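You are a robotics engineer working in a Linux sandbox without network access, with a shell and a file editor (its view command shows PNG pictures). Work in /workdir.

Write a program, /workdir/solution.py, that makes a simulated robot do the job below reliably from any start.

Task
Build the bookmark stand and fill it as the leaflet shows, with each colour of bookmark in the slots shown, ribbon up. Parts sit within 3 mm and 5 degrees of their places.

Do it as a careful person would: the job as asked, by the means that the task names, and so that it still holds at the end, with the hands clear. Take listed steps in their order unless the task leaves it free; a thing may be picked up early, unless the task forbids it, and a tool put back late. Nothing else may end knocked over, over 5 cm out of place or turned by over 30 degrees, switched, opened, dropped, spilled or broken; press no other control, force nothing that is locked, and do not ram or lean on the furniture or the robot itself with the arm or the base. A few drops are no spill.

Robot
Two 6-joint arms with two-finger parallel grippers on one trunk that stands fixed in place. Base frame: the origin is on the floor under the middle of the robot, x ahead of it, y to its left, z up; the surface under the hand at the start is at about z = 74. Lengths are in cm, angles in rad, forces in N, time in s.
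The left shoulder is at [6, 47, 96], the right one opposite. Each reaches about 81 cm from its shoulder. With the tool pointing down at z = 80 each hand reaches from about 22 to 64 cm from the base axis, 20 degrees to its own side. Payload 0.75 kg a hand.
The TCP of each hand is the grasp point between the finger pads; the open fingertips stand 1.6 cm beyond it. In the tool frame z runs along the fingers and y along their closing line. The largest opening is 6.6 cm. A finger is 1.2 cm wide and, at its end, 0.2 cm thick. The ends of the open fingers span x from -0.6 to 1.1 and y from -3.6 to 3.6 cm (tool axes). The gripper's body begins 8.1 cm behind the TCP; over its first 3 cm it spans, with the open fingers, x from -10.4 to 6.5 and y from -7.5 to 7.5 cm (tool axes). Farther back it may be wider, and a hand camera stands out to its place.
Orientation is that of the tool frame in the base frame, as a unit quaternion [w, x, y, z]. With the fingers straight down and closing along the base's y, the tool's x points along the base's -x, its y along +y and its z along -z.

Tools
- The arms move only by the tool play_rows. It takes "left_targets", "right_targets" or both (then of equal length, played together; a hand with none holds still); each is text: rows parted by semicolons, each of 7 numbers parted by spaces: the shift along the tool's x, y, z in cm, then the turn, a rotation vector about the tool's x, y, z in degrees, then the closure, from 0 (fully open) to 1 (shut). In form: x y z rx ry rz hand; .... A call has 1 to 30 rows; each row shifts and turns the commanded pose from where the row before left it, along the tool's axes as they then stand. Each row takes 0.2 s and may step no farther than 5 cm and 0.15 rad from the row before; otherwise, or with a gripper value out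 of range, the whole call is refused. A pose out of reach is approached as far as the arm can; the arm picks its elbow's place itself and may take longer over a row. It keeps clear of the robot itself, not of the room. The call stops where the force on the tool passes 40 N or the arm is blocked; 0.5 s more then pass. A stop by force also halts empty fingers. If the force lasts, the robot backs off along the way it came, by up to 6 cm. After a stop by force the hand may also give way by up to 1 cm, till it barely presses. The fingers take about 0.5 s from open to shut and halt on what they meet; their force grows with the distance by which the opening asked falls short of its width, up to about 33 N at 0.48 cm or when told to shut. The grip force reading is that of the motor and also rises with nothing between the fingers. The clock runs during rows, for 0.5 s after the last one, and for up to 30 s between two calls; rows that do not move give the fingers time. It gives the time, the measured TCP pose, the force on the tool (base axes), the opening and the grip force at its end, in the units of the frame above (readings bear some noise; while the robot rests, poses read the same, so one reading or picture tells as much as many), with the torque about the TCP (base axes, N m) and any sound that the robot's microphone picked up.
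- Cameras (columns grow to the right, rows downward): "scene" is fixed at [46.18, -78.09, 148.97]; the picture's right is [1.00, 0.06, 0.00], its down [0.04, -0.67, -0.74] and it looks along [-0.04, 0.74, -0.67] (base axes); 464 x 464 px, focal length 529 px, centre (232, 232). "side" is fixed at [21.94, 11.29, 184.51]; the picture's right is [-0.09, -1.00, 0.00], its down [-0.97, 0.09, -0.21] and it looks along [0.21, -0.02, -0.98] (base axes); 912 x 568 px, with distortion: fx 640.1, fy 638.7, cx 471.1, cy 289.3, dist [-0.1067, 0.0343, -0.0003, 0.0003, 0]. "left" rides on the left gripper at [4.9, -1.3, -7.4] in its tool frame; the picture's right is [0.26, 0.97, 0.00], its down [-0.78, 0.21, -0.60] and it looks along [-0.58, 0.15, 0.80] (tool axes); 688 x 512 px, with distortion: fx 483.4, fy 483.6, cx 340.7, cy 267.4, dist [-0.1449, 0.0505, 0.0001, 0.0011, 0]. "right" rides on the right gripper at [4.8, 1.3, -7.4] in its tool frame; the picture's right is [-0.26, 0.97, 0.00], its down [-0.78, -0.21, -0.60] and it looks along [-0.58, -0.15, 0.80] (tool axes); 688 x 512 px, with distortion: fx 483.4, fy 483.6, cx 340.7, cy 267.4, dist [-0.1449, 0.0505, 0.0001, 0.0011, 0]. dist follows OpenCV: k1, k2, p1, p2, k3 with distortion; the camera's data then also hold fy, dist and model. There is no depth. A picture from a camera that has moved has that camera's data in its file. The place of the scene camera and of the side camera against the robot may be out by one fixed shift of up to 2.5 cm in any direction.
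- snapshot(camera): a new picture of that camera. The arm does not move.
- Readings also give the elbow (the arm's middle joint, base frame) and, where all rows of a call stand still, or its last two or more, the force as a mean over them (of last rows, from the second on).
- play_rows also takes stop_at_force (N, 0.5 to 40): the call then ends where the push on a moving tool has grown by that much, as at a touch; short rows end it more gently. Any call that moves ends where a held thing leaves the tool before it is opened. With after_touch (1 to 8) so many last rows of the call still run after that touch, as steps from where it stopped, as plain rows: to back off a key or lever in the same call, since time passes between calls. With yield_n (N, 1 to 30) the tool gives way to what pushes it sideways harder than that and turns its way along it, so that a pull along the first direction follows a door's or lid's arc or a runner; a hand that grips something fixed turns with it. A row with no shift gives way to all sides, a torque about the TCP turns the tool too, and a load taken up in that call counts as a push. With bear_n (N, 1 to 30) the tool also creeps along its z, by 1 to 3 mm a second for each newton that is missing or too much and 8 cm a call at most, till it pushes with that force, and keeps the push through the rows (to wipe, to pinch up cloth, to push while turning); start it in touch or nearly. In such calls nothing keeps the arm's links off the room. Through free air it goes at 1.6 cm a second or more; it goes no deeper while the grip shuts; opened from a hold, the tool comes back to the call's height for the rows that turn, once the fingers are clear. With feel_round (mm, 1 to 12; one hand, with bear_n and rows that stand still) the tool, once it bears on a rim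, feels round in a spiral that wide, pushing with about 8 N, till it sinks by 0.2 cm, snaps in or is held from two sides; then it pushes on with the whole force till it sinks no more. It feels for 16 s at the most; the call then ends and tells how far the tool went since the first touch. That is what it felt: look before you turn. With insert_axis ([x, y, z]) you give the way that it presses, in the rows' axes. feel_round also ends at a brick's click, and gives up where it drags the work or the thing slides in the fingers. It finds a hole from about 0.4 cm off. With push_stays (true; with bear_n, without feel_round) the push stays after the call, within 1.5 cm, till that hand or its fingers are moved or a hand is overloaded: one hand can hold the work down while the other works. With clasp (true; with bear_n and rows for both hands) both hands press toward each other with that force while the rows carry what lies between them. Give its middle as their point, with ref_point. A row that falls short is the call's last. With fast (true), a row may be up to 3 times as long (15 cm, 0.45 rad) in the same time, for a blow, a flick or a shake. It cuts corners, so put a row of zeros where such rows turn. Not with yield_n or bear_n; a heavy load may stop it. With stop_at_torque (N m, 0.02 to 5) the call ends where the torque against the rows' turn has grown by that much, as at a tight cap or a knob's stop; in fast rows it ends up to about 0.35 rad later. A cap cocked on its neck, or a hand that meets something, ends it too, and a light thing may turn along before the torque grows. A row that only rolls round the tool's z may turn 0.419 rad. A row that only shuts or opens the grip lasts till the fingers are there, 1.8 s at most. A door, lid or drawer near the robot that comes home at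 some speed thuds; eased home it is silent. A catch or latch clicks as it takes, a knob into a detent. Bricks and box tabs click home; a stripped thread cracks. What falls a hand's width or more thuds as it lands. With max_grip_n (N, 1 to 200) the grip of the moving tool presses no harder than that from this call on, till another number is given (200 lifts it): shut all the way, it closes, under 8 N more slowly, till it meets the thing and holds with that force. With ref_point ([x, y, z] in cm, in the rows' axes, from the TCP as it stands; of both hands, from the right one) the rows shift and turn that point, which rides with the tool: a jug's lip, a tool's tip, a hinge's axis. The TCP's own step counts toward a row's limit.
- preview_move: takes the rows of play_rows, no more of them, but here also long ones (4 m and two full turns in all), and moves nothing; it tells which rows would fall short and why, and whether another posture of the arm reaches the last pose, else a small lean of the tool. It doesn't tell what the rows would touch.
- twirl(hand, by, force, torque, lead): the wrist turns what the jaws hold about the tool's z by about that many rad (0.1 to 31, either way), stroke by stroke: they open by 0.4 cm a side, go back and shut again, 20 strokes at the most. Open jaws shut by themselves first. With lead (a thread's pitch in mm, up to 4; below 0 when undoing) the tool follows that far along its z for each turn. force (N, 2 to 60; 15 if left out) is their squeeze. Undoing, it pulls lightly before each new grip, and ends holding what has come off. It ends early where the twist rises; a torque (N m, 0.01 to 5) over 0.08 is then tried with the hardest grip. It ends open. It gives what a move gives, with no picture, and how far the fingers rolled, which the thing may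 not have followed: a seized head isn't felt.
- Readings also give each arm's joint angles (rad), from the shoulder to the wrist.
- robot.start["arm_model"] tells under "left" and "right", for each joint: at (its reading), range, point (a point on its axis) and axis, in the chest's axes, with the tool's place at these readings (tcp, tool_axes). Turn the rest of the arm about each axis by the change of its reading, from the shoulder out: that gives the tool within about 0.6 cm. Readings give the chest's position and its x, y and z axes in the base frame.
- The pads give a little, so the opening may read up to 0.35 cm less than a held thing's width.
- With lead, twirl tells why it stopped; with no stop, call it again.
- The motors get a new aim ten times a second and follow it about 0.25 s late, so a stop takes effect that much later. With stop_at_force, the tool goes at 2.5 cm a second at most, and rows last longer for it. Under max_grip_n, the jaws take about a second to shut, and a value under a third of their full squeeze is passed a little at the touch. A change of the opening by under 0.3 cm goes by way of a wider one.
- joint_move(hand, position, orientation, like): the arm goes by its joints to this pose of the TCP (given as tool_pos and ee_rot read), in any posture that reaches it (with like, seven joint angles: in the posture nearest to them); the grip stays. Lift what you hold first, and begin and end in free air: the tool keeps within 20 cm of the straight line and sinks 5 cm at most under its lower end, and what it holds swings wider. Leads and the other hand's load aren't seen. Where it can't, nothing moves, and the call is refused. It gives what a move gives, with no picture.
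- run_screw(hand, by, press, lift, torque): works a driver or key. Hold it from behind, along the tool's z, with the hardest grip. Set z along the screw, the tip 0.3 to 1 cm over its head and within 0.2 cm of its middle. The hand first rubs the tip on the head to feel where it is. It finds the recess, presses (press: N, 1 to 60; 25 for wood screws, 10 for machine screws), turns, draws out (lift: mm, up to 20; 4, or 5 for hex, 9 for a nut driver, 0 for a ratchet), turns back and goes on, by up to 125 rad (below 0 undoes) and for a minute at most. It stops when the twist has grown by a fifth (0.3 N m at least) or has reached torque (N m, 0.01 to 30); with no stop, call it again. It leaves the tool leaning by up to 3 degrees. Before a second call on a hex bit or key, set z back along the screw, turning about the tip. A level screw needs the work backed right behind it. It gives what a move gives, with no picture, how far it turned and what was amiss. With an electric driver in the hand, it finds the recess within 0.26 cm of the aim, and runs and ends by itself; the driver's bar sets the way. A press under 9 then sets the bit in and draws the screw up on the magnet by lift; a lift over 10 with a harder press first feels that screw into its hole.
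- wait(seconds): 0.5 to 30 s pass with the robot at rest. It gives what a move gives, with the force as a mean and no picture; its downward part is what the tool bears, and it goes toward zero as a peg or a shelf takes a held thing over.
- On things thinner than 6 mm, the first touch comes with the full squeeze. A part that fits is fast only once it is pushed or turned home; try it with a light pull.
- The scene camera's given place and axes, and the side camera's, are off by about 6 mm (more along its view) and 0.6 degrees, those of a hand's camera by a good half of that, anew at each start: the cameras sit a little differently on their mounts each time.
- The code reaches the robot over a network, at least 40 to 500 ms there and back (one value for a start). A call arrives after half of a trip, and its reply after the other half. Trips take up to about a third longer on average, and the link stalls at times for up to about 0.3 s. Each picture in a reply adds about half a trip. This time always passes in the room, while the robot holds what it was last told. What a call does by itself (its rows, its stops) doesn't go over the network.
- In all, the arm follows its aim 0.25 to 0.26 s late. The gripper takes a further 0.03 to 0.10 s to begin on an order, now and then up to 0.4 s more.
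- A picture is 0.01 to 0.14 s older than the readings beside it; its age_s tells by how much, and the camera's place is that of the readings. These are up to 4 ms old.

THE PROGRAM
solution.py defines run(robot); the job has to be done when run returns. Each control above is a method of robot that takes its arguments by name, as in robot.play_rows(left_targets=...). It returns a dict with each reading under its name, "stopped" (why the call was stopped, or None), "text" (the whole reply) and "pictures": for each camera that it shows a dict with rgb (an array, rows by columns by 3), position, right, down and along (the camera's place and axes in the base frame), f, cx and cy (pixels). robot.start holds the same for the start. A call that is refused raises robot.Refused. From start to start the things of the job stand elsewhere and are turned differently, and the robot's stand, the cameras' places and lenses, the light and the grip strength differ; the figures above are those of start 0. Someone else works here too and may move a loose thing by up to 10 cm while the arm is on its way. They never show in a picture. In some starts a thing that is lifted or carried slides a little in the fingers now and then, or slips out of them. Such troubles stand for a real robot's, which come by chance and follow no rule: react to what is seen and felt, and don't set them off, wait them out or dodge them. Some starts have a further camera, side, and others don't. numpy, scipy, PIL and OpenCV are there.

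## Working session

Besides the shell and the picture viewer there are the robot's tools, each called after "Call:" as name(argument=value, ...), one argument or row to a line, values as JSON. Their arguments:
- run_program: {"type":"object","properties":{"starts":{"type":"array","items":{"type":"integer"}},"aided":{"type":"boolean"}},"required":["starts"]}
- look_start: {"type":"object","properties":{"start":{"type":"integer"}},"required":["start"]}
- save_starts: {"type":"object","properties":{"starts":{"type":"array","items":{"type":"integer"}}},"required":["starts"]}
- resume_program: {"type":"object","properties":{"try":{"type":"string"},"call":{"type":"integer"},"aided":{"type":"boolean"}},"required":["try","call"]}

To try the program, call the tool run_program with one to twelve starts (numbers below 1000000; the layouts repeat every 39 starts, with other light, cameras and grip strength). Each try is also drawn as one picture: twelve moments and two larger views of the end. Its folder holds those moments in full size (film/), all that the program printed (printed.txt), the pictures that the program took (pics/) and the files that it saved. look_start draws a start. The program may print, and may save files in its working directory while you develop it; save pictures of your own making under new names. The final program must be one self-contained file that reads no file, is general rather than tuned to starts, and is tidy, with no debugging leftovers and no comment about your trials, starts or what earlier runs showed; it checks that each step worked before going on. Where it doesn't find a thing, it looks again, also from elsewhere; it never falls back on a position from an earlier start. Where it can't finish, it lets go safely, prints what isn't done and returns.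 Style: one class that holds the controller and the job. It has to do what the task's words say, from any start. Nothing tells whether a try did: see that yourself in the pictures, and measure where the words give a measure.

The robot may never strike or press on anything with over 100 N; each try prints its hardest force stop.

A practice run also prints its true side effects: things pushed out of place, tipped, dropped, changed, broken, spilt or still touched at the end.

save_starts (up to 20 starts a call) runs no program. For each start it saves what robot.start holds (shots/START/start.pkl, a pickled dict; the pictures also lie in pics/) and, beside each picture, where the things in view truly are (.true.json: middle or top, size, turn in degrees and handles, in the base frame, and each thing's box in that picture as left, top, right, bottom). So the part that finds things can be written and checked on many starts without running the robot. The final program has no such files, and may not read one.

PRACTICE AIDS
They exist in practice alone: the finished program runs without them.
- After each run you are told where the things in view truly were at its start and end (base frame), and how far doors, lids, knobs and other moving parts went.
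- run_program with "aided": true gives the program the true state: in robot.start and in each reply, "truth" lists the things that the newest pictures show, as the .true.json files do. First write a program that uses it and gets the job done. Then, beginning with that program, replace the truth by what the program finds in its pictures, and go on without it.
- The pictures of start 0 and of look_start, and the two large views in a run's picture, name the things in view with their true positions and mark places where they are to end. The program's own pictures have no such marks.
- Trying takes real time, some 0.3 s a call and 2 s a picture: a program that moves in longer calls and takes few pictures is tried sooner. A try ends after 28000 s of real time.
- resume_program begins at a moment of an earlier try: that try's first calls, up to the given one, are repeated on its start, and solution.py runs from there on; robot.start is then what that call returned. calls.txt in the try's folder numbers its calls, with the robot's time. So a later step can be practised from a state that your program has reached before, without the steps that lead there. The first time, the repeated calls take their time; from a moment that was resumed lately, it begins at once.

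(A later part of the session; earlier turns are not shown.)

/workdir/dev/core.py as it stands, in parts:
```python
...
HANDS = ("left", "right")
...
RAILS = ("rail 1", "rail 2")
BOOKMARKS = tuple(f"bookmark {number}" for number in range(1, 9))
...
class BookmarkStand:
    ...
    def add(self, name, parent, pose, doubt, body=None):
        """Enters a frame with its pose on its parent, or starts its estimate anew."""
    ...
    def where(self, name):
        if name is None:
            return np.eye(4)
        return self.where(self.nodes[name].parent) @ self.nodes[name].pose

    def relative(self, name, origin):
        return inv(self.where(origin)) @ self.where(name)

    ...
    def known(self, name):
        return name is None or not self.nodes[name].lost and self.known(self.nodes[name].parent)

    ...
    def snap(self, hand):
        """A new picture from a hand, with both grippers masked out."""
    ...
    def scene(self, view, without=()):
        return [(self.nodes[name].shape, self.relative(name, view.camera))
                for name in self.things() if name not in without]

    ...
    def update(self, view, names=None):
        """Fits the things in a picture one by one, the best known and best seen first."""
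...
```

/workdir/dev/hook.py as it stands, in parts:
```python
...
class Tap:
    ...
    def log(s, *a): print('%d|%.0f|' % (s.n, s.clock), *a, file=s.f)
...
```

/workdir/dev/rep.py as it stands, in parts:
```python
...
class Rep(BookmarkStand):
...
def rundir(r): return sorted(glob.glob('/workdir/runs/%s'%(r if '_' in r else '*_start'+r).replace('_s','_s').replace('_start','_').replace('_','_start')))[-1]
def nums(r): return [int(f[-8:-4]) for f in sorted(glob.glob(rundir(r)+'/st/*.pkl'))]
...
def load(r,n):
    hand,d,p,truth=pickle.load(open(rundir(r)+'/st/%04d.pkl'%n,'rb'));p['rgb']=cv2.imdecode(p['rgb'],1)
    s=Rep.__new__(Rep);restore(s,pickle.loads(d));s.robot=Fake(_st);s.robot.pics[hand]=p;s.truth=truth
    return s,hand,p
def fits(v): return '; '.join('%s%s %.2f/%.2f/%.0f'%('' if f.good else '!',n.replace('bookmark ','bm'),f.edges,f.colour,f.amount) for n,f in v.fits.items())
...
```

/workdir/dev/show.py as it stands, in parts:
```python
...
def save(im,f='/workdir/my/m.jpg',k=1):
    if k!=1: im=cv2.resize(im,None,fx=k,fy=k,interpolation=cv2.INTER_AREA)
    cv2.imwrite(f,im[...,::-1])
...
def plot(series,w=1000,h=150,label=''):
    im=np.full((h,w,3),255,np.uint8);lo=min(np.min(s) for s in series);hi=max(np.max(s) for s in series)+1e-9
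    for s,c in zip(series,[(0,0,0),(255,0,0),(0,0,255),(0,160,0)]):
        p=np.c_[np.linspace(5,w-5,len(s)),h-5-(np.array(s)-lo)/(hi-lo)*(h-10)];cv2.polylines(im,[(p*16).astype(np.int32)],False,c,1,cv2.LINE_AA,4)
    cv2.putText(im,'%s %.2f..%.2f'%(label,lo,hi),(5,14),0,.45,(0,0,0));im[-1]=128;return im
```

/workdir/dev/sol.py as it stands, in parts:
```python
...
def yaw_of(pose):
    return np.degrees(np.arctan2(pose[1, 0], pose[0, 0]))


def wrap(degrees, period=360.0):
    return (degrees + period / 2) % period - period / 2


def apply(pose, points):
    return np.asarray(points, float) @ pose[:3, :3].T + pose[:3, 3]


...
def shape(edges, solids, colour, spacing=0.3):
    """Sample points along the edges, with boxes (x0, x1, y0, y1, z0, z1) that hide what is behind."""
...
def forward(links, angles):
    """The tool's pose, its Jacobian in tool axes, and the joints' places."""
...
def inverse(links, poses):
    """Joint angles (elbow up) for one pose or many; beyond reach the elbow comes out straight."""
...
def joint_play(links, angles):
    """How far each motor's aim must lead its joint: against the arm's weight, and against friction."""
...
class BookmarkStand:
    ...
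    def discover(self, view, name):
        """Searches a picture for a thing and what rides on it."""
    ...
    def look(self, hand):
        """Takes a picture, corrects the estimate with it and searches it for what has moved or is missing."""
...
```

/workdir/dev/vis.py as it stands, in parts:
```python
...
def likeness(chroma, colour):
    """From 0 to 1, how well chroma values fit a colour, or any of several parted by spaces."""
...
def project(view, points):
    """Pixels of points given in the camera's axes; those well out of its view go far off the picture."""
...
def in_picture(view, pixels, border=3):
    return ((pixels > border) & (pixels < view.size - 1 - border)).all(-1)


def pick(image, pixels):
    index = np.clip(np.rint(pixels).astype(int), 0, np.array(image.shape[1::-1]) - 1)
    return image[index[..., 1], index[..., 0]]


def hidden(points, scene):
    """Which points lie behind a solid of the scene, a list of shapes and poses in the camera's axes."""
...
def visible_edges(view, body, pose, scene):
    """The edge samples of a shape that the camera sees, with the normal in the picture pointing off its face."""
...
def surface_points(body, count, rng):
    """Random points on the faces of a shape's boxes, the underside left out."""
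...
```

```bash
cd /workdir/dev; sed -i 's/ colour \\|/ colour \\|File \\|self\\.\\|Traceback\\|raise \\|/' lg; ./lg 014_13 | head -24 | cut -c1-200; echo; ./lg 014_5 -A100 "STEP green" | head -32 | cut -c1-160;  ./lg 014_5 -B9 "TROUBLE the right"| cut -c1-160
```

```text
10 slide left .244 0 .91
17 at grasp [.06 -.01 .03 -.13 .2 .26]
18 width 1.24 [-.04 -.09 -.02 -.2 -.05 .18]
25 STEP right side
25 grasp side 2 .362 [.5 0. 1.2] 15 1.364 .0
29 at grasp [-.19 -.04 -.06 .2 .15 .24]
30 width .57 [-.19 -.05 -.03 .31 .15 .26]
35 in hand [-.28 .03 -.17 .13 .09 -.11]
38 hover [-.05 .1 1.45 -.05 .11 1.41] [.06 .02 .04 .26 .28 .19]
38 settled [-.05 .1 1.45 -.05 .11 1.41]
39 entry [.11 -.15 .99 .11 -.15 1.] [1.9, -3.7, 5.3]
40 TEXT ['the left tool went since the first touch: [-.07, .08, -.99]', 'stopped in row 2 (left hand): it sank and bears again, or is held from two sides; the commanded pose is now the measured one']
40 felt [.02 -.05 -.09 .02 -.09 -.01] [-1.1, 5.5, .1]
42 down [.17 -.28 .59 .17 -.26 .62] [-3.7, 9.7, -1.0]
43 seen [.12 -.01 .61 .12 -.01 .66]
48 hover [.21 -.81 3.19 .21 -.78 3.23] [.07 .03 .04 .25 .25 .22]
52 settled [.04 0. 1.35 .04 -.01 1.32]
53 entry [.07 -.26 .96 .07 -.25 1.01] [-.4, 1.9, 1.5]
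54 TEXT ['the left tool went since the first touch: [-.15, .27, -.08]']
54 felt [.09 -.47 .72 .09 -.42 .92] [6.1, -10.9, 6.8]
60 hover [-.69 .32 1.13 -.69 .38 1.18] [.07 .02 .04 .26 .27 .23]
62 settled [-.09 -.03 1.39 -.09 -.03 1.4]
63 entry [-.17 .04 .55 -.17 .05 .59] [-2.7, 11.1, 6.1]
64 down [.01 -.08 .42 .01 .01 .51] [-2.8, 11.5, 8.5]

244 STEP green bookmark of the front row
244 grasp bookmark 2 .319 [0. 0. 12.2] 15 88.227 .0
249 at grasp [-.14 -.01 -.06 -.09 .38 .15]
250 width .17 [-.14 -.02 .04 -.02 .28 .11]
257 in hand [-.08 .02 -.23 .01 -.89 .23]
259 refit bookmark 2 [-.09 -.24 .16 -.75 .26 .8] .799 .711
260 hover [.13 -.17 2.46 .12 -.06 2.47] [.03 .02 .03 .15 .17 .3]
261 settled [-.13 0. 1.97 -.13 .02 1.95]
262 entry [.01 -0. 1.36 .01 -.01 1.37] [5.1, 14.0, .8]
263 TEXT ['the right tool went since the first touch: [.15, -.62, -.05]']
263 felt [.07 -.39 -.07 .06 -.25 .17] [1.1, 8.1, 8.0]
265 down [1.13 -.53 -.13 1.11 -.4 .23] [-3.1, -6.8, 17.0]
266 seen [.24 .11 -.17 .23 .23 -.07]
270 PLACED green bookmark of the front row [-2. .34 -3.64 2.72 3.35 1.42]
270 TROUBLE the green bookmark of the front row does not sit in its place
272 grasp bookmark 2 .392 [0. 0. 12.2] 15 88.24 .0
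284 at grasp [.59 .22 .2 -.1 .25 -.35]
285 width .19 [.56 .19 .05 .02 .25 -.52]
290 refit base [.83 -1.28 0. .03 -.09 2.51] .728 .607
291 in hand [.53 0. .2 0. -0. 0.]
293 refit bookmark 2 [4.55 -2.12 -.65 -9.82 -12.8 -1.05] .563 .406
294 hover [3.17 -1.1 -3.34 3.07 -1.01 -2.39] [.13 .16 .13 .8 .63 .75]
295 down [-3.55 .95 -4.64 -3.55 .91 -4.79] [.9, -.4, -1.8]
296 seen [-3.55 .95 -4.64 -3.55 .92 -4.78]
300 PLACED green bookmark of the front row [-3.55 .93 -4.71 .24 1.86 -.45]
300 TROUBLE the green bookmark of the front row does not sit in its place
302 grasp bookmark 2 .25 [0. 0. 12.2] 15 90.694 .0
314 at grasp [-.2 -.05 -.31 .29 -.19 -.87]
315 width .0 [-.23 -.08 -.31 .38 -.27 -.84]
317 TROUBLE the fingers missed the bookmark 2
319 grasp bookmark 2 .25 [0. 0. 12.2] 15 90.691 .0
331 at grasp [.09 -.16 .04 .33 -.08 -.89]
71 entry [.1 -.49 1.4 .1 -.52 1.46] [-1.5, 4.5, 2.0]
72 TEXT ['the left tool went since the first touch: [-.14, .35, -.08]']
72 felt [.09 -.43 .96 .08 -.36 1.12] [5.2, -10.4, 6.9]
78 hover [-1.07 .04 1.42 -1.07 .06 1.45] [.02 .02 .02 .17 .12 .17]
80 settled [-.05 .1 1.26 -.05 .09 1.26]
81 entry [.03 .11 .02 .02 .21 .07] [2.4, -7.5, 3.7]
82 down [-.02 .1 .03 -.02 .19 .13] [-2.6, 10.0, 5.4]
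83 seen [-.03 .02 .04 -.03 .08 .04]
87 PLACED right side [-.92 -.22 -.45 -.05 .28 -.25]
87 TROUBLE the right side does not sit in its place
```

```bash
cd /workdir/dev; export OMP_NUM_THREADS=1; cat > c2.py <<'EOF'
from rep import *
rows=[];seen=set()
for r in ['013_13','013_0']+['014_%d'%k for k in (0,1,2,3,4,5,6,13)]:
    lim=min([int(l.split('|')[0]) for l in open(rundir(r)+'/log.txt') if 'TEXT' in l]+[9999])
    for n in nums(r):
        if n>=lim: break
        d=pickle.loads(pickle.load(open(rundir(r)+'/st/%04d.pkl'%n,'rb'))[1])
        for h in HANDS:
            a=d['arms'][h];R=d['reading'];key=(r,h,R['clock'])
            if not a.in_step or key in seen: continue
            seen.add(key)
            T,J,_=forward(a.links,a.angles);F=np.r_[np.array(R[h+'_contact_force'])@T[:3,:3]/100,np.array(R[h+'_wrist_torque'])@T[:3,:3]]
            rows.append((inverse(a.links,a.command)-a.angles,J.T@F,joint_play(a.links,a.angles)[0],J,a.angles,r,h))
pickle.dump(rows,open('/tmp/lead.pkl','wb'))
L,U,S,J,Q=(np.array([x[i] for x in rows]) for i in range(5));print(len(L));res=[]
for j in range(6):
    A=np.c_[U[:,j],S[:,j]*1e3,np.ones(len(L))];c=np.linalg.lstsq(A,L[:,j]*1e3,rcond=None)[0];e=L[:,j]*1e3-A@c;res.append(e)
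    print(j,c,'sd lead %.1f res %.1f'%((L[:,j]-S[:,j]).std()*1e3,e.std()))
res=np.array(res).T
print(np.einsum('nij,nj->ni',J,res/1e3).std(0))
for r in sorted({x[5:] for x in rows}):
    m=np.array([x[5:]==r for x in rows]);print(r,m.sum(),res[m].mean(0),res[m].std(0))
EOF
python3 c2.py
```

```text
686
0 [-7.8   0.    1.01] sd lead 5.4 res 4.8
1 [-3.78  0.5  -6.17] sd lead 10.2 res 8.5
2 [-4.06  1.08  1.9 ] sd lead 8.4 res 6.0
3 [ 5.    0.   -0.66] sd lead 4.2 res 4.2
4 [-0.2   0.   -1.63] sd lead 4.7 res 4.7
5 [-64.26   0.     1.26] sd lead 6.2 res 4.8
[0.19 0.18 0.4  0.01 0.01 0.  ]
('013_0', 'left') 25 [-1.17  1.8  -2.98  1.67  0.61 -0.49] [3.18 9.6  4.97 3.21 5.38 3.72]
('013_0', 'right') 24 [-1.44  7.31 -1.83 -2.63 -2.33 -0.83] [2.29 6.46 2.71 2.58 2.51 1.42]
('013_13', 'left') 47 [-0.27 -0.44 -0.39  1.02  0.63 -0.6 ] [3.55 6.8  6.89 3.6  4.75 3.  ]
('013_13', 'right') 46 [-0.21 -3.27  2.22 -4.87 -3.47  2.31] [ 5.1  10.82  6.25  6.57  5.12  4.39]
('014_0', 'left') 30 [-0.6   1.07  2.46  0.92 -2.95 -1.95] [3.1  7.55 6.75 3.74 4.75 4.93]
('014_0', 'right') 29 [-1.1   0.3   1.65 -1.93 -2.05 -2.3 ] [3.6  7.38 3.99 5.57 3.87 5.27]
('014_1', 'left') 139 [1.69 1.41 0.27 0.89 0.82 0.03] [5.58 7.55 5.02 3.5  3.71 5.66]
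('014_1', 'right') 138 [ 0.77 -2.25  0.84  1.09  0.98  1.31] [5.07 9.68 5.59 2.58 4.32 3.14]
('014_13', 'left') 8 [-0.13  1.52  1.4   0.66  0.18 -0.83] [4.13 5.63 6.65 3.44 4.81 3.28]
('014_13', 'right') 7 [ 0.18  1.79 -0.9  -1.3  -0.02  1.6 ] [1.81 2.24 4.92 1.52 4.62 2.43]
('014_2', 'left') 21 [-2.21  0.17 -6.67 -0.88  4.13 -1.8 ] [4.59 8.38 6.71 3.06 4.27 3.62]
('014_2', 'right') 20 [-2.48 -0.98 -1.92  1.37  0.63 -2.18] [4.32 7.79 3.37 4.49 3.21 4.62]
('014_3', 'left') 11 [-0.16  0.42  0.25  0.34 -2.07 -1.16] [3.9  6.48 6.7  3.22 3.02 3.77]
('014_3', 'right') 10 [ 0.29 -2.39  1.53  0.02 -0.83 -0.74] [3.61 8.09 1.65 1.38 0.98 4.42]
('014_4', 'left') 17 [ -0.88   2.87 -10.56   0.44   5.39  -1.43] [5.43 9.39 6.65 3.25 3.55 4.27]
('014_4', 'right') 16 [-1.18  0.36 -1.39  0.25  3.7  -2.47] [3.31 3.62 1.86 4.24 2.95 5.11]
('014_5', 'left') 10 [-1.71  0.26 -2.24  2.16  1.26 -1.49] [1.83 5.06 5.34 1.73 4.49 2.08]
('014_5', 'right') 9 [ 0.51  0.4  -4.16  3.19  1.59 -3.56] [2.05 7.39 1.99 4.01 2.89 4.13]
('014_6', 'left') 40 [-1.81 -1.74  6.02 -0.3  -5.08 -2.47] [4.49 8.92 5.34 2.93 5.12 3.95]
('014_6', 'right') 39 [ 0.23  1.12 -1.63 -2.74  0.67  5.13] [5.6  6.36 3.49 4.53 3.15 5.83]
```

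```bash
cd /workdir/dev; export OMP_NUM_THREADS=1; cat > c3.py <<'EOF'
from rep import *
r,h=sys.argv[1:3];lo,hi=map(int,sys.argv[3:5])
ev={int(l.split('|')[0]):l.split('TEXT')[1].strip()[-95:-40] for l in open(rundir(r)+'/log.txt') if 'TEXT' in l and h in l}
ev.update({int(l.split()[0]):'joint_move' for l in open(rundir(r)+'/calls.txt') if 'joint_move' in l})
last=None
for n in range(lo,hi):
    if n in ev: print(n,ev[n])
    if n in nums(r):
        d=pickle.loads(pickle.load(open(rundir(r)+'/st/%04d.pkl'%n,'rb'))[1]);a=d['arms'][h];sag=joint_play(a.links,a.angles)[0]
        x=np.rint((inverse(a.links,a.command)-a.angles-sag)*1e3).astype(int)
        if last is None or np.abs(x-last).max()>1: print(n,x,np.rint(sag[1:3]*1e3),a.way.astype(int))
        last=x
EOF
python3 c3.py 014_1 left 30 330 | head -60
```

```text
30 [ 0  7 -7  2 -5  6] [-11.  -9.] [-1  1 -1  1 -1  1]
34 [-4  7 -6 -2 -4  1] [-17.  -9.] [-1  1 -1  1  1 -1]
36 [ 9 -3  9 -1 -4  5] [-1. -9.] [ 1 -1  1 -1  1  1]
38 [ 7 -3  8 -3 -3  5] [-1. -9.] [ 1 -1  1 -1  1  1]
42 [ 1  6 -8 -1 -3 10] [-9. -9.] [-1  1 -1 -1 -1  1]
44 [ 6 -7  4 -3 -1  1] [-5. -9.] [ 1 -1  1 -1  1  1]
46 [ 6 -8  4 -5  0  2] [-5. -9.] [ 1 -1  1 -1  1  1]
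48 [-1  6  0 -3 -6 -3] [-17.  -9.] [-1  1 -1 -1  1 -1]
50 [-1  8 -2 -3 -5 -2] [-17.  -9.] [-1  1 -1 -1  1 -1]
52 [13 -3  8 -3  2  3] [ 0. -9.] [ 1 -1  1 -1  1 -1]
56 [ 9  7 -9  1 -7 13] [-9. -9.] [ 1  1 -1  1 -1  1]
58 [ 11   8 -10  -1  -5  15] [-9. -9.] [ 1  1 -1  1 -1  1]
60 [ -3  11 -11  -3   2   6] [-16.  -9.] [-1  1 -1 -1  1  1]
62 [10 -9 11 -3  4  8] [-2. -9.] [ 1 -1  1 -1  1  1]
64 [ 8 -8  8 -4  5  8] [-2. -9.] [ 1 -1  1 -1  1  1]
68 [-4  1 -3  1 -7  6] [-8. -9.] [-1  1 -1  1 -1  1]
70 [ 7 -2  5 -2 -2 -2] [-5. -9.] [ 1 -1  1  1 -1 -1]
72 [ 7 -4  6 -3 -2  0] [-5. -9.] [ 1 -1  1  1 -1 -1]
74 [ -6  10 -10   2   1  -4] [-17.  -9.] [-1  1 -1 -1  1 -1]
76 [ -6  11 -11   0   1  -5] [-17.  -9.] [-1  1 -1 -1  1 -1]
78 [ -1  -4   5   1   2 -12] [ 1. -9.] [ 1 -1  1 -1  1 -1]
80 [ 5  3 -6 -2 -4  7] [-10.  -9.] [ 1  1 -1  1 -1  1]
84 [ -3  14 -16  -2   5   2] [-17.  -9.] [-1  1 -1 -1  1 -1]
86 [14 -5  9 -4 -4 12] [-2. -9.] [ 1 -1  1 -1  1  1]
88 [13 -6  9 -6 -4 10] [-2. -9.] [ 1 -1  1 -1  1  1]
92 [-1  3 -4 -2 -5  9] [-8. -9.] [-1  1 -1 -1 -1  1]
94 [10 -5  9  1 -4 -4] [-4. -9.] [ 1 -1  1  1  1 -1]
96 [10 -5  8  0 -2 -2] [-4. -9.] [ 1 -1  1  1  1 -1]
98 [-3  6 -1 -1 -3 -1] [-17.  -9.] [-1  1 -1  1  1 -1]
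100 [-3  7 -2 -3 -2 -1] [-17.  -9.] [-1  1 -1  1  1 -1]
102 [ 9 -5  7 -1  0  0] [ 1. -9.] [ 1 -1  1 -1  1 -1]
106 [ 5  7 -8  1 -2  4] [-10.  -9.] [ 1  1 -1  1 -1  1]
108 [ 5  5 -7  0 -2  4] [-10.  -9.] [ 1  1 -1  1 -1  1]
110 [-6  4  2  3 -4 -4] [-18.  -9.] [-1  1 -1  1  1 -1]
112 [18 -9  7 -5 -1 14] [-2. -9.] [ 1 -1  1 -1  1  1]
114 [16 -8  7 -6  0 13] [-2. -9.] [ 1 -1  1 -1  1  1]
118 [-2  6 -9  0  2  3] [-9. -9.] [-1  1 -1 -1 -1  1]
120 [12 -9 12  0 -6  1] [-5. -9.] [ 1 -1  1 -1 -1 -1]
122 [ 11 -10  12  -1  -4   2] [-5. -9.] [ 1 -1  1 -1 -1 -1]
124 [-4 10 -7  1 -1  6] [-17.  -9.] [-1  1 -1  1  1  1]
126 [-4 10 -9 -1  1  7] [-17.  -9.] [-1  1 -1  1  1  1]
128 [12 -9 10  0  3 -1] [ 0. -9.] [ 1 -1  1 -1  1 -1]
130 [10  4 -4  1 -9 13] [-10.  -9.] [ 1  1 -1  1 -1  1]
132 [11  3 -4 -1 -8 14] [-10.  -9.] [ 1  1 -1  1 -1  1]
134 [-4  2  0 -1 -5  4] [-17.  -9.] [-1  1 -1  1  1  1]
136 [ 4 -8  8  3  1  2] [-2. -9.] [ 1 -1  1 -1  1  1]
138 [ 3 -9  8  0  2  1] [-2. -9.] [ 1 -1  1 -1  1  1]
142 [-6  3 -8  2 -3  5] [-9. -9.] [-1  1 -1 -1 -1  1]
144 [13 -9 10  1 -4  0] [-5. -9.] [ 1 -1  1  1 -1 -1]
146 [ 15 -10   9   1  -3   3] [-5. -9.] [ 1 -1  1  1 -1 -1]
148 [-3  7 -1 -3 -3  3] [-18.  -9.] [-1  1 -1 -1  1  1]
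150 [-3  8 -3 -4 -3  3] [-18.  -9.] [-1  1 -1 -1  1  1]
152 [ -5 -12  13   1  -1  -4] [ 1. -9.] [ 1 -1  1 -1  1 -1]
156 [ 5  3 -8 -1 -2 10] [-10.  -9.] [ 1  1 -1  1 -1  1]
158 [ 4  3 -8 -3  0 10] [-10.  -9.] [ 1  1 -1  1 -1  1]
160 [-4  7 -4  2 -1  0] [-17.  -9.] [-1  1 -1 -1  1 -1]
162 [  0 -10  10   1   2  -5] [-1. -9.] [ 1 -1  1  1  1  1]
164 [ -1 -10   9  -1   2  -6] [-1. -9.] [ 1 -1  1  1  1  1]
168 [ -2   4 -12   0  -2   6] [-8. -9.] [-1  1 -1 -1 -1  1]
170 [ 5 -7  6  3  4 -5] [-6. -9.] [ 1 -1  1 -1  1 -1]
```

```bash
cd /workdir/dev; export OMP_NUM_THREADS=1; for r in 014_5 014_4; do python3 c3.py $r left 20 240 | grep -A2 "[a-z]" | cut -c1-75 | head -42; done
```

```text
60 t sank and bears again, or is held from two sides; the 
61 [ 0 25  9  0  0  0] [-25.  -9.] [-1  1  1  1 -1 -1]
63 [  4  -2  16  -6 -13  -4] [-25.  -9.] [ 1 -1  1 -1 -1 -1]
--
72 ['the left tool went since
73 [  0  61 -60 -21  66  36] [-25.  -9.] [-1  1  1  1 -1 -1]
75 [ 14  30 -82 -17  65  41] [-25.  -9.] [-1 -1 -1 -1  1  1]
--
91 joint_move
92 [ 0  0  4  2 -5  0] [-25.  -9.] [ 1  1 -1 -1  1  1]
94 [ 3 13 -4  6 -1  1] [-25.  -9.] [ 1  1 -1  1  1  1]
81 ['the left tool went sinc
82 [  -6    9  -35 -100   45   92] [-16.  -6.] [-1  1  1  1 -1 -1]
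84 [  12   24  -48 -104   41   93] [-16.  -6.] [ 1  1 -1 -1  1  1]
--
136 t sank and bears again, or is held from two sides; the 
137 [ 0 23  8  0  0  0] [-23.  -8.] [ 1  1  1  1 -1  1]
139 [ 0  0 13  3  0  2] [-24.  -9.] [ 1 -1 -1  1  1  1]
--
146 ['the left tool went since
147 [ -3  43 -26  -6  41  22] [-24.  -8.] [-1  1  1  1 -1 -1]
154 [ 11  53 -34   5  36  33] [-24.  -8.] [ 1  1  1  1 -1  1]
--
163 joint_move
164 [-1  0  0  0 -3  0] [-23.  -9.] [ 1  1  1 -1 -1  1]
166 [  4  21 -22  -6  13   6] [-23.  -9.] [ 1  1 -1 -1  1  1]
--
177 topped in row 12 (left hand): the arm was blocked; the 
178 [ 0 19  8  0  0  0] [-19.  -8.] [0 0 0 0 0 0]
187 topped in row 16 (left hand): the arm was blocked; the 
188  row 12 (left hand): the held thing left the tool; the 
192 joint_move
193 [ 0  0  0  0 -2  0] [-11.  -9.] [ 1 -1 -1 -1  1 -1]
195 [ 1  1 -2 -1 -2  0] [-11.  -9.] [ 1 -1 -1 -1  1 -1]
```

```bash
cd /workdir/dev
for k in 0 1 2 3 4 5 6; do echo "== $k"; ./lg 014_$k | sed '/TEXT/q' > /tmp/x; echo "entries $(grep -c entry /tmp/x)"; grep "TROUBLE\|refit" /tmp/x | cut -c1-110; grep "STEP" /tmp/x | tail -1; tail -3 /tmp/x | head -2 | cut -c1-100; done
```

```text
== 0
entries 8
125 refit rail 2 [.5 .14 .1 3.83 -2.78 -10.84] .829 .317
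125 TROUBLE the rail 2 has moved
123 STEP front rail
145 settled [.04 -.05 1.3 .04 .11 1.29]
146 entry [.07 -.02 .53 .07 .12 .66] [-.2, .8, 3.6]
== 1
entries 13
52 TROUBLE cannot find: holder
102 TROUBLE cannot find: holder
152 TROUBLE cannot find: holder
344 refit sign [.14 .03 .18 .43 -.45 -.17] .873 .666
378 TROUBLE the green bookmark of the front row does not sit in its place
390 refit bookmark 7 [.45 .82 .05 4.02 -1.5 .16] .827 .503
401 STEP pink bookmark of the front row
417 settled [.04 -.08 2.15 .04 -.06 2.16]
418 entry [.18 .02 1.25 .18 .01 1.29] [1.5, 2.5, 2.4]
== 2
entries 4
53 refit side 1 [.2 .05 .11 -.22 .14 .26] .807 .734
86 STEP back board
104 settled [.06 .06 1.46 .06 .12 1.52]
105 entry [.29 .15 1.09 .29 .19 1.34] [-.9, 2.1, 9.5]
== 3
entries 1
12 TROUBLE the rail 2 has moved
30 refit base [.35 1.95 .01 .01 -.01 -10.89] .99 .952
30 STEP right side
46 settled [-0. -.05 1.68 -0. -.03 1.65]
47 entry [.03 -.05 .81 .03 -.03 .81] [-.7, .5, 5.2]
== 4
entries 2
10 refit rail 1 [.12 -.37 -.11 .05 -.07 .19] .973 .708
55 refit side 1 [.24 -.03 .23 -.33 -.16 -.34] .826 .79
66 STEP left side
79 settled [-.07 .03 1.39 -.07 .03 1.37]
80 entry [.13 -.24 .96 .13 -.24 1.02] [-1.5, 2.5, 13.3]
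== 5
entries 1
40 refit rail 1 [.12 -.17 .12 -.26 -.34 -0.] .882 .6
40 STEP right side
58 settled [.14 -.06 1.53 .14 -.04 1.54]
59 entry [.12 -.09 .93 .12 -.06 .94] [-.6, 2.4, 5.3]
== 6
entries 12
116 refit holder [.22 -.06 .02 .05 -.12 -.28] .77 .418
176 TROUBLE the sign does not sit in its place
190 refit sign [-.24 .03 -.21 .19 .27 -.1] .834 .551
152 STEP sign
197 settled [.04 -.03 1.57 .04 -.01 1.64]
198 entry [.22 -.01 1.42 .21 .01 1.73] [-2.5, 2.5, 16.1]
```

```bash
cd /workdir/dev; cat exp3.py; cat b4.py b6.py | cut -c1-260; ls ../runs/*/*.pkl
```

```text
#---
def work(s):
    h = 'left'; a = s.arms[h]; out = []
    s.travel('right', HOME['right']); s.travel(h, frame((30, 8, 88), facing(-90)))
    q0 = inverse(a.links, a.command)
    def go(tag, q, n=2, **kw):
        s.play(h, [forward(a.links, q)[0]] * n, **kw); out.append((tag, q.copy(), a.angles.copy(), s.reading['left_joint angles'], s.reading['left_contact_force'], s.reading['left_wrist_torque']))
    for i in range(10): go('zero', q0)
    for i in range(3): go('zero10', q0, 10)
    for i in range(3):
        s.reading = s.robot.wait(seconds=1); out.append(('wait', q0, inverse(a.links, s.read_tool(h)), s.reading['left_joint angles'], s.reading['left_contact_force'], s.reading['left_wrist_torque']))
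    w = np.array([1, 2, 2, .8, .8, 1.2]) * 1e-3
    for k in [*range(0, 20), *range(20, -20, -1), *range(-20, 20)]: go('ramp', q0 + k * w)
    for k in [*range(20, -20, -1), *range(-20, 10)]: go('waist', q0 + 20 * w + (k - 20) * w * [1, 0, 0, 0, 0, 0], 1)
    _pk.dump((out, a.links), open('out.pkl', 'wb'))
Dev.work = work
from show import *
import pickle,glob
np.set_printoptions(linewidth=200,suppress=True,precision=1)
o,L=pickle.load(open(sorted(glob.glob('../runs/*/out.pkl'))[-1],'rb'))
C=np.array([x[1] for x in o]);Q=np.array([x[2] for x in o]);J=np.array([x[3] for x in o])
print(J[:3],Q[:1]*1e3)
save(np.vstack([plot([(C-C[0])[:,j]*1e3,(Q-C[0])[:,j]*1e3],h=130,label=str(j)) for j in range(6)]),'../my/m.png')
np.set_printoptions(precision=3)
print(J[20:24],Q[20:24]);st=pickle.load(open('../shots/13/start.pkl','rb'));print(st['arm_model']['left'],st['left_joint angles'],inverse(L,frame(st['left_tool_pos'],Rotation.from_quat(np.roll(st['left_ee_rot'],-1)).as_matrix())))
K=J[:,[0,1,3,4,5,6]]*[-1,1,1,-1,1,-1];K=K-np.mean(K-Q,0)
save(np.vstack([plot([(C-C[0])[:,j]*1e3,(Q-C[0])[:,j]*1e3,(K-C[0])[:,j]*1e3],h=110,label=str(j)) for j in range(6)]),'../my/m.png')
D=np.array([untwist(inv(forward(L,a)[0])@forward(L,b)[0]) for a,b in zip(K,Q)]);print(D.std(0)*[1,1,1,1e3,1e3,1e3])
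from rep import *
for r,n in(('011_13',78),('011_0',61)):
    s=Rep.__new__(Rep);restore(s,pickle.load(open(rundir(r)+'/st/step%d.state'%n,'rb')));s.loud=False
    def play(h,C,**k):
        C=np.array(C);c,r=arm_balls(s.links[h],C,s.load_balls(h));T=s.read_tool('left');o,q=arm_balls(s.links['left'],T[None],s.load_balls('left'))
        for i in range(min(14,len(C))):
            D=cdist(c[i],o[0])-r[:,None]-q;a,b=np.unravel_index(D.argmin(),D.shape);ax=lambda P:apply(P,[(0,0,-z) for z in range(21)]);E=cdist(ax(C[i]),ax(T))
            print(i+1,'%.1f'%D.min(),a,b,'axis %.1f'%E.min(),np.unravel_index(E.argmin(),E.shape),apply(inv(T),C[i][:3,3]))
        raise Trouble()
    s.play=play
    try: s.fit_part(leaflet_steps()[1])
    except Trouble: pass
../runs/004_start0/log.pkl
../runs/005_start0/log.pkl
../runs/005_start0/steps.pkl
../runs/006_start18/log.pkl
../runs/006_start57/log.pkl
../runs/009_start13/out.pkl
../runs/012_start13/out.pkl
```

```bash
cd /workdir/dev; cat > c4.py <<'EOF'
from show import *
import pickle
o,L=pickle.load(open('../runs/009_start13/out.pkl','rb'))
C=np.array([x[1] for x in o]);J=np.array([x[3] for x in o]);K=J[:,[0,1,3,4,5,6]]*[-1,1,1,-1,1,-1]-[0,0,np.pi/2,0,0,0]
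save(np.vstack([plot([(C-C[0])[:,j]*1e3,(K-C[0])[:,j]*1e3],w=900,h=110,label=str(j)) for j in range(6)]),'../my/m.png')
EOF
python3 c4.py
```

```text
(no output)
```

View /workdir/my/m.png

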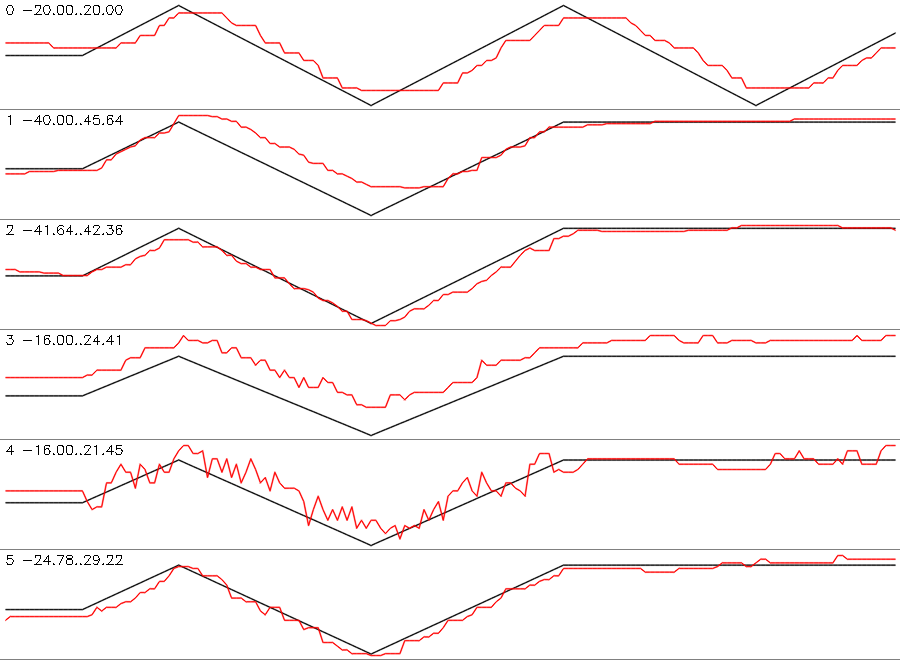

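```bash
cd /workdir/dev; export OMP_NUM_THREADS=1; grep "cand holder" ../runs/014_start1/log.txt | head -12 | cut -c1-100; ./lg 014_1 -B11 -m1 "TROUBLE the green" | cut -c1-130; ./lg 014_6 -B9 -m1 "TROUBLE the sign" | cut -c1-130; K=.6 C=3 python3 rep.py 014_1:6 374 378 014_6:172 176 014_0:125
```

```text
5|5| cand holder 0.12 [47.46 28.62] 84 e0.34 c0.31 sh0.82 su2.1
5|5| cand holder 0.12 [49.52 29.12] -103 e0.19 c0.43 sh0.86 su2.8
8|10| cand holder 0.12 [ 55.21 -31.77] 137 e0.09 c0.57 sh0.84 su1.7
8|10| cand holder 0.12 [ 53.85 -33.21] -112 e0.31 c0.52 sh0.78 su4.9
10|14| cand holder 0.25 [ 52.69 -32.48] 100 e0.42 c0.67 sh0.70 su4.8
10|14| cand holder 0.24 [ 47.39 -30.12] 12 e0.23 c0.73 sh0.54 su2.0
10|14| cand holder 0.21 [ 51.32 -34.68] -99 e0.42 c0.67 sh0.70 su2.7
14|21| cand holder 0.15 [ 52.33 -28.78] 173 e0.21 c0.56 sh0.42 su1.4
14|21| cand holder 0.10 [ 51.13 -32.6 ] 80 e0.60 c0.72 sh0.23 su3.0
16|26| cand holder 0.18 [ 51.35 -35.46] 85 e0.41 c0.59 sh0.99 su2.3
16|26| cand holder 0.18 [ 51.72 -34.43] -99 e0.52 c0.57 sh0.99 su3.0
16|26| cand holder 0.09 [ 52.74 -24.46] 133 e0.20 c0.71 sh0.75 su1.3
355 STEP green bookmark of the front row
355 grasp bookmark 7 .444 [0. 0. 12.2] 20 87.681 .0
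361 at grasp [.07 -.01 -.16 .17 .11 .01]
362 width .18 [.09 .04 -.11 -.01 .13 .09]
368 in hand [.08 .14 -.63 .62 .54 .21]
371 hover [-.09 0. 2. -.09 .01 1.98] [.03 .02 .03 .15 .14 .24]
371 settled [-.09 0. 2. -.09 .01 1.98]
372 entry [-.03 .03 1.11 -.03 .02 1.11] [6.6, 14.0, .2]
373 down [.19 -.03 .2 .19 -.02 .24] [-.6, 1.4, 2.6]
374 seen [.07 -.24 .15 .07 -.19 .15]
378 PLACED green bookmark of the front row [-.51 -.1 -.67 -.79 1.21 .68]
378 TROUBLE the green bookmark of the front row does not sit in its place
162 in hand [-.01 -0. -.09 -.02 -.39 -.07]
165 hover [.02 .19 2.84 .02 .14 2.91] [.02 .02 .03 .19 .11 .1]
167 settled [-.12 -.07 2.6 -.12 -.07 2.51]
168 entry [-.04 -.1 1.69 -.04 -.08 1.62] [.7, -.7, 2.5]
169 settled [-.03 -.03 1.42 -.03 .02 1.45]
170 entry [-.14 -.12 .55 -.15 -.07 .4] [-.8, 1.1, 3.1]
171 down [-.15 -.02 .12 -.15 -.18 -.02] [-2.7, 3.4, 9.3]
172 seen [.01 -.14 .03 .01 -.16 .09]
176 PLACED sign [-.08 .07 -.15 -1.07 .39 .75]
176 TROUBLE the sign does not sit in its place
```

View /workdir/my/m.jpg

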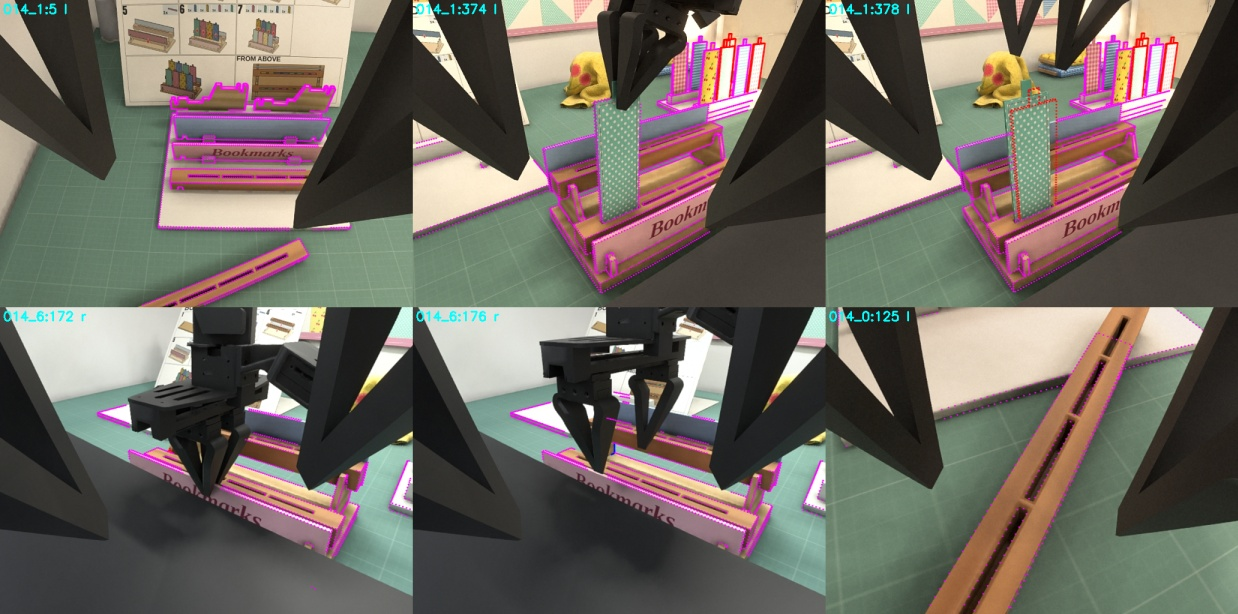

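```bash
cd /workdir/dev; export OMP_NUM_THREADS=1; RAW=1 K=.6 C=3 python3 rep.py 014_1:8 10 16
```

```text
(no output)
```

View /workdir/my/m.jpg

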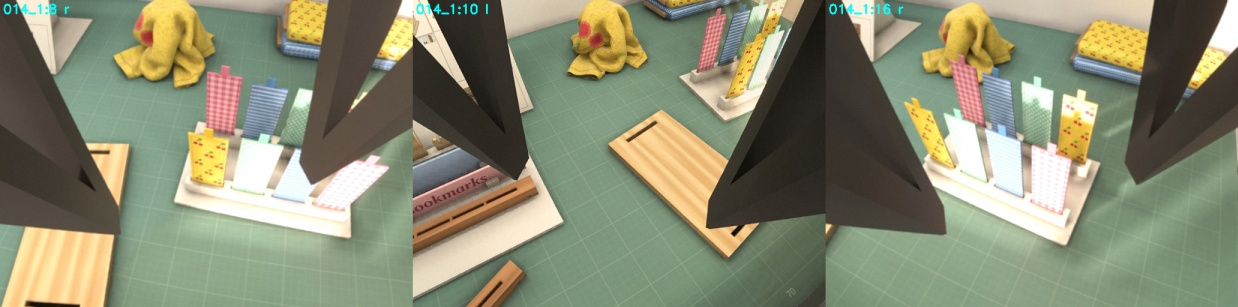

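```bash
cd /workdir/dev; export OMP_NUM_THREADS=1; cat > c5.py <<'EOF'
from rep import *
Rep.loud=False
out={}
for r in ['014_%d'%k for k in (0,1,2,3,4,5,6)]+['013_13']:
    N=nums(r)
    for n in (N[70:150:3] if r=='014_1' else N[3:45:4]):
        s,h,p=load(r,n);v=s.update(s.snap(h));sc=s.scene(v);soft=cv2.GaussianBlur(p['rgb'].astype(np.float32),(0,0),1.2)
        for name,f in v.fits.items():
            b=s.nodes[name].shape
            if f.edges>.6 and ' ' not in b.colour and f.amount>25:
                P=apply(s.relative(name,v.camera),surface_points(b,400,s.rng));px=project(v,P[~hidden(P*.997,sc)]);px=px[in_picture(v,px)&(pick(v.covered,px)==0)]
                out.setdefault(b.colour,[]).append(np.c_[pick(v.chroma,px),pick(soft,px),np.tile(v.cast.tint,(len(px),1))])
out={k:np.vstack(x) for k,x in out.items()};pickle.dump(out,open('/tmp/col.pkl','wb'))
for k,x in out.items():
    m=x[:,2:5].max(1);print(k,*['| %d: %d (%.2f %.2f) %.2f'%(a,((m>=a)&(m<b)).sum(),*np.median(x[(m>=a)&(m<b),:2],0),likeness(x[(m>=a)&(m<b),:2],k).mean()) for a,b in((0,110),(110,200),(200,230),(230,245),(245,256)) if ((m>=a)&(m<b)).sum()>20])
EOF
python3 c5.py
```

```text
green | 110: 779 (-0.27 -0.16) 0.80 | 200: 53 (-0.19 -0.18) 0.86 | 245: 86 (-0.08 -0.00) 0.03
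blue | 0: 23 (-0.14 0.07) 0.67 | 110: 619 (-0.18 0.12) 0.77 | 200: 77 (-0.07 -0.00) 0.30 | 230: 115 (-0.06 0.01) 0.26 | 245: 1116 (-0.05 0.01) 0.23
pink | 110: 236 (0.42 0.01) 0.77 | 200: 320 (0.42 0.01) 0.89 | 230: 181 (0.39 0.02) 0.88 | 245: 112 (0.33 0.00) 0.93
yellow | 110: 475 (0.11 -0.91) 0.64 | 200: 329 (0.12 -0.92) 0.71 | 230: 163 (0.14 -0.94) 0.65 | 245: 371 (0.07 -0.88) 0.71
ply | 0: 1539 (0.25 -0.48) 0.74 | 110: 7138 (0.19 -0.43) 0.86 | 200: 145 (0.17 -0.39) 0.89
pine | 0: 720 (0.13 -0.40) 0.79 | 110: 1971 (0.18 -0.40) 0.82 | 200: 1775 (0.17 -0.36) 0.78 | 230: 1529 (0.14 -0.34) 0.81 | 245: 2436 (0.09 -0.33) 0.89
white | 0: 154 (0.01 -0.12) 0.73 | 110: 1212 (0.02 -0.12) 0.79 | 200: 659 (0.02 -0.10) 0.84 | 230: 466 (0.00 -0.08) 0.78 | 245: 608 (-0.01 -0.07) 0.77
rose | 0: 281 (0.26 0.00) 0.66 | 110: 2179 (0.29 -0.04) 0.85 | 200: 271 (0.24 -0.05) 0.89 | 230: 44 (0.20 -0.03) 0.89 | 245: 40 (0.18 -0.03) 0.86
sky | 0: 965 (-0.11 0.04) 0.75 | 110: 2147 (-0.12 0.06) 0.79 | 200: 218 (-0.12 0.05) 0.78 | 230: 30 (-0.12 0.02) 0.74
orange | 0: 1844 (0.33 -0.47) 0.71 | 110: 5293 (0.33 -0.44) 0.82 | 200: 552 (0.30 -0.40) 0.80 | 230: 93 (0.28 -0.39) 0.79 | 245: 44 (0.24 -0.37) 0.59
```

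```bash
cd /workdir/dev; export OMP_NUM_THREADS=1; cat > disc.py <<'EOF'
"""recall of discover() on early pictures"""
from rep import *
import time
Rep.loud=False;L=pickle.load(open('layouts.pkl','rb'));tot={};t0=time.time()
for r in sys.argv[1:]:
    k=int(r.split('_')[1])%39;lim=min([int(l.split('|')[0]) for l in open(rundir(r)+'/log.txt') if ' slide ' in l]+[40])
    for n in [n for n in nums(r) if 2<n<=lim]:
        s,h,p=load(r,n)
        for name in ('rack','holder','base',*RAILS): s.nodes[name].lost=True
        for b in BOOKMARKS: s.nodes[b].shape.colour='green pink yellow blue'
        v=s.look(h)
        for name in ('rack','holder','base',*RAILS):
            c={'base':'pine','rail':'orange'}.get(name.split()[0],name);P=[T for cc,T in L[k] if cc==c]
            near=lambda T,m:s.known(m) and norm((T-s.where(m))[:2,3])<3.5 and abs(wrap(yaw_of(T)-yaw_of(s.where(m)),180))<8
            if s.known(name) and not any(near(T,name) for T in P): print('FALSE',r,n,name)
            T=P[name=='rail 2'];sh=visible_edges(v,s.nodes[name].shape,inv(s.where(v.camera))@T,[]).share
            if sh>.6:
                ok=any(near(T,m) for m in (RAILS if name in RAILS else [name]));tot.setdefault(c,[]).append(ok)
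                if not ok: print('miss',r,n,name,'%.2f'%sh,end='; ')
print('\n',{k:(sum(v),len(v)) for k,v in tot.items()},'%.0fs'%(time.time()-t0))
EOF
A="014_1 014_0 014_2"; B="014_3 014_4 014_5 014_6 014_13 013_0 013_4"; python3 disc.py $A > /tmp/d1 & python3 disc.py $B; wait; cat /tmp/d1
```

```text
miss 014_3 10 holder 0.79; miss 014_4 10 holder 0.66; miss 014_13 10 holder 0.88; miss 013_4 10 holder 0.64; 
 {'rack': (7, 7), 'orange': (18, 18), 'holder': (8, 12), 'pine': (9, 9)} 36s
miss 014_1 10 holder 0.75; miss 014_1 16 holder 0.96; miss 014_1 18 holder 0.62; FALSE 014_1 18 rail 1
miss 014_1 32 holder 0.87; miss 014_1 34 holder 0.69; miss 014_1 36 rack 1.00; miss 014_1 40 holder 0.89; miss 014_0 5 rail 1 0.69; FALSE 014_0 5 rail 2

 {'rack': (9, 10), 'orange': (18, 19), 'holder': (3, 9), 'pine': (8, 8)} 39s
```

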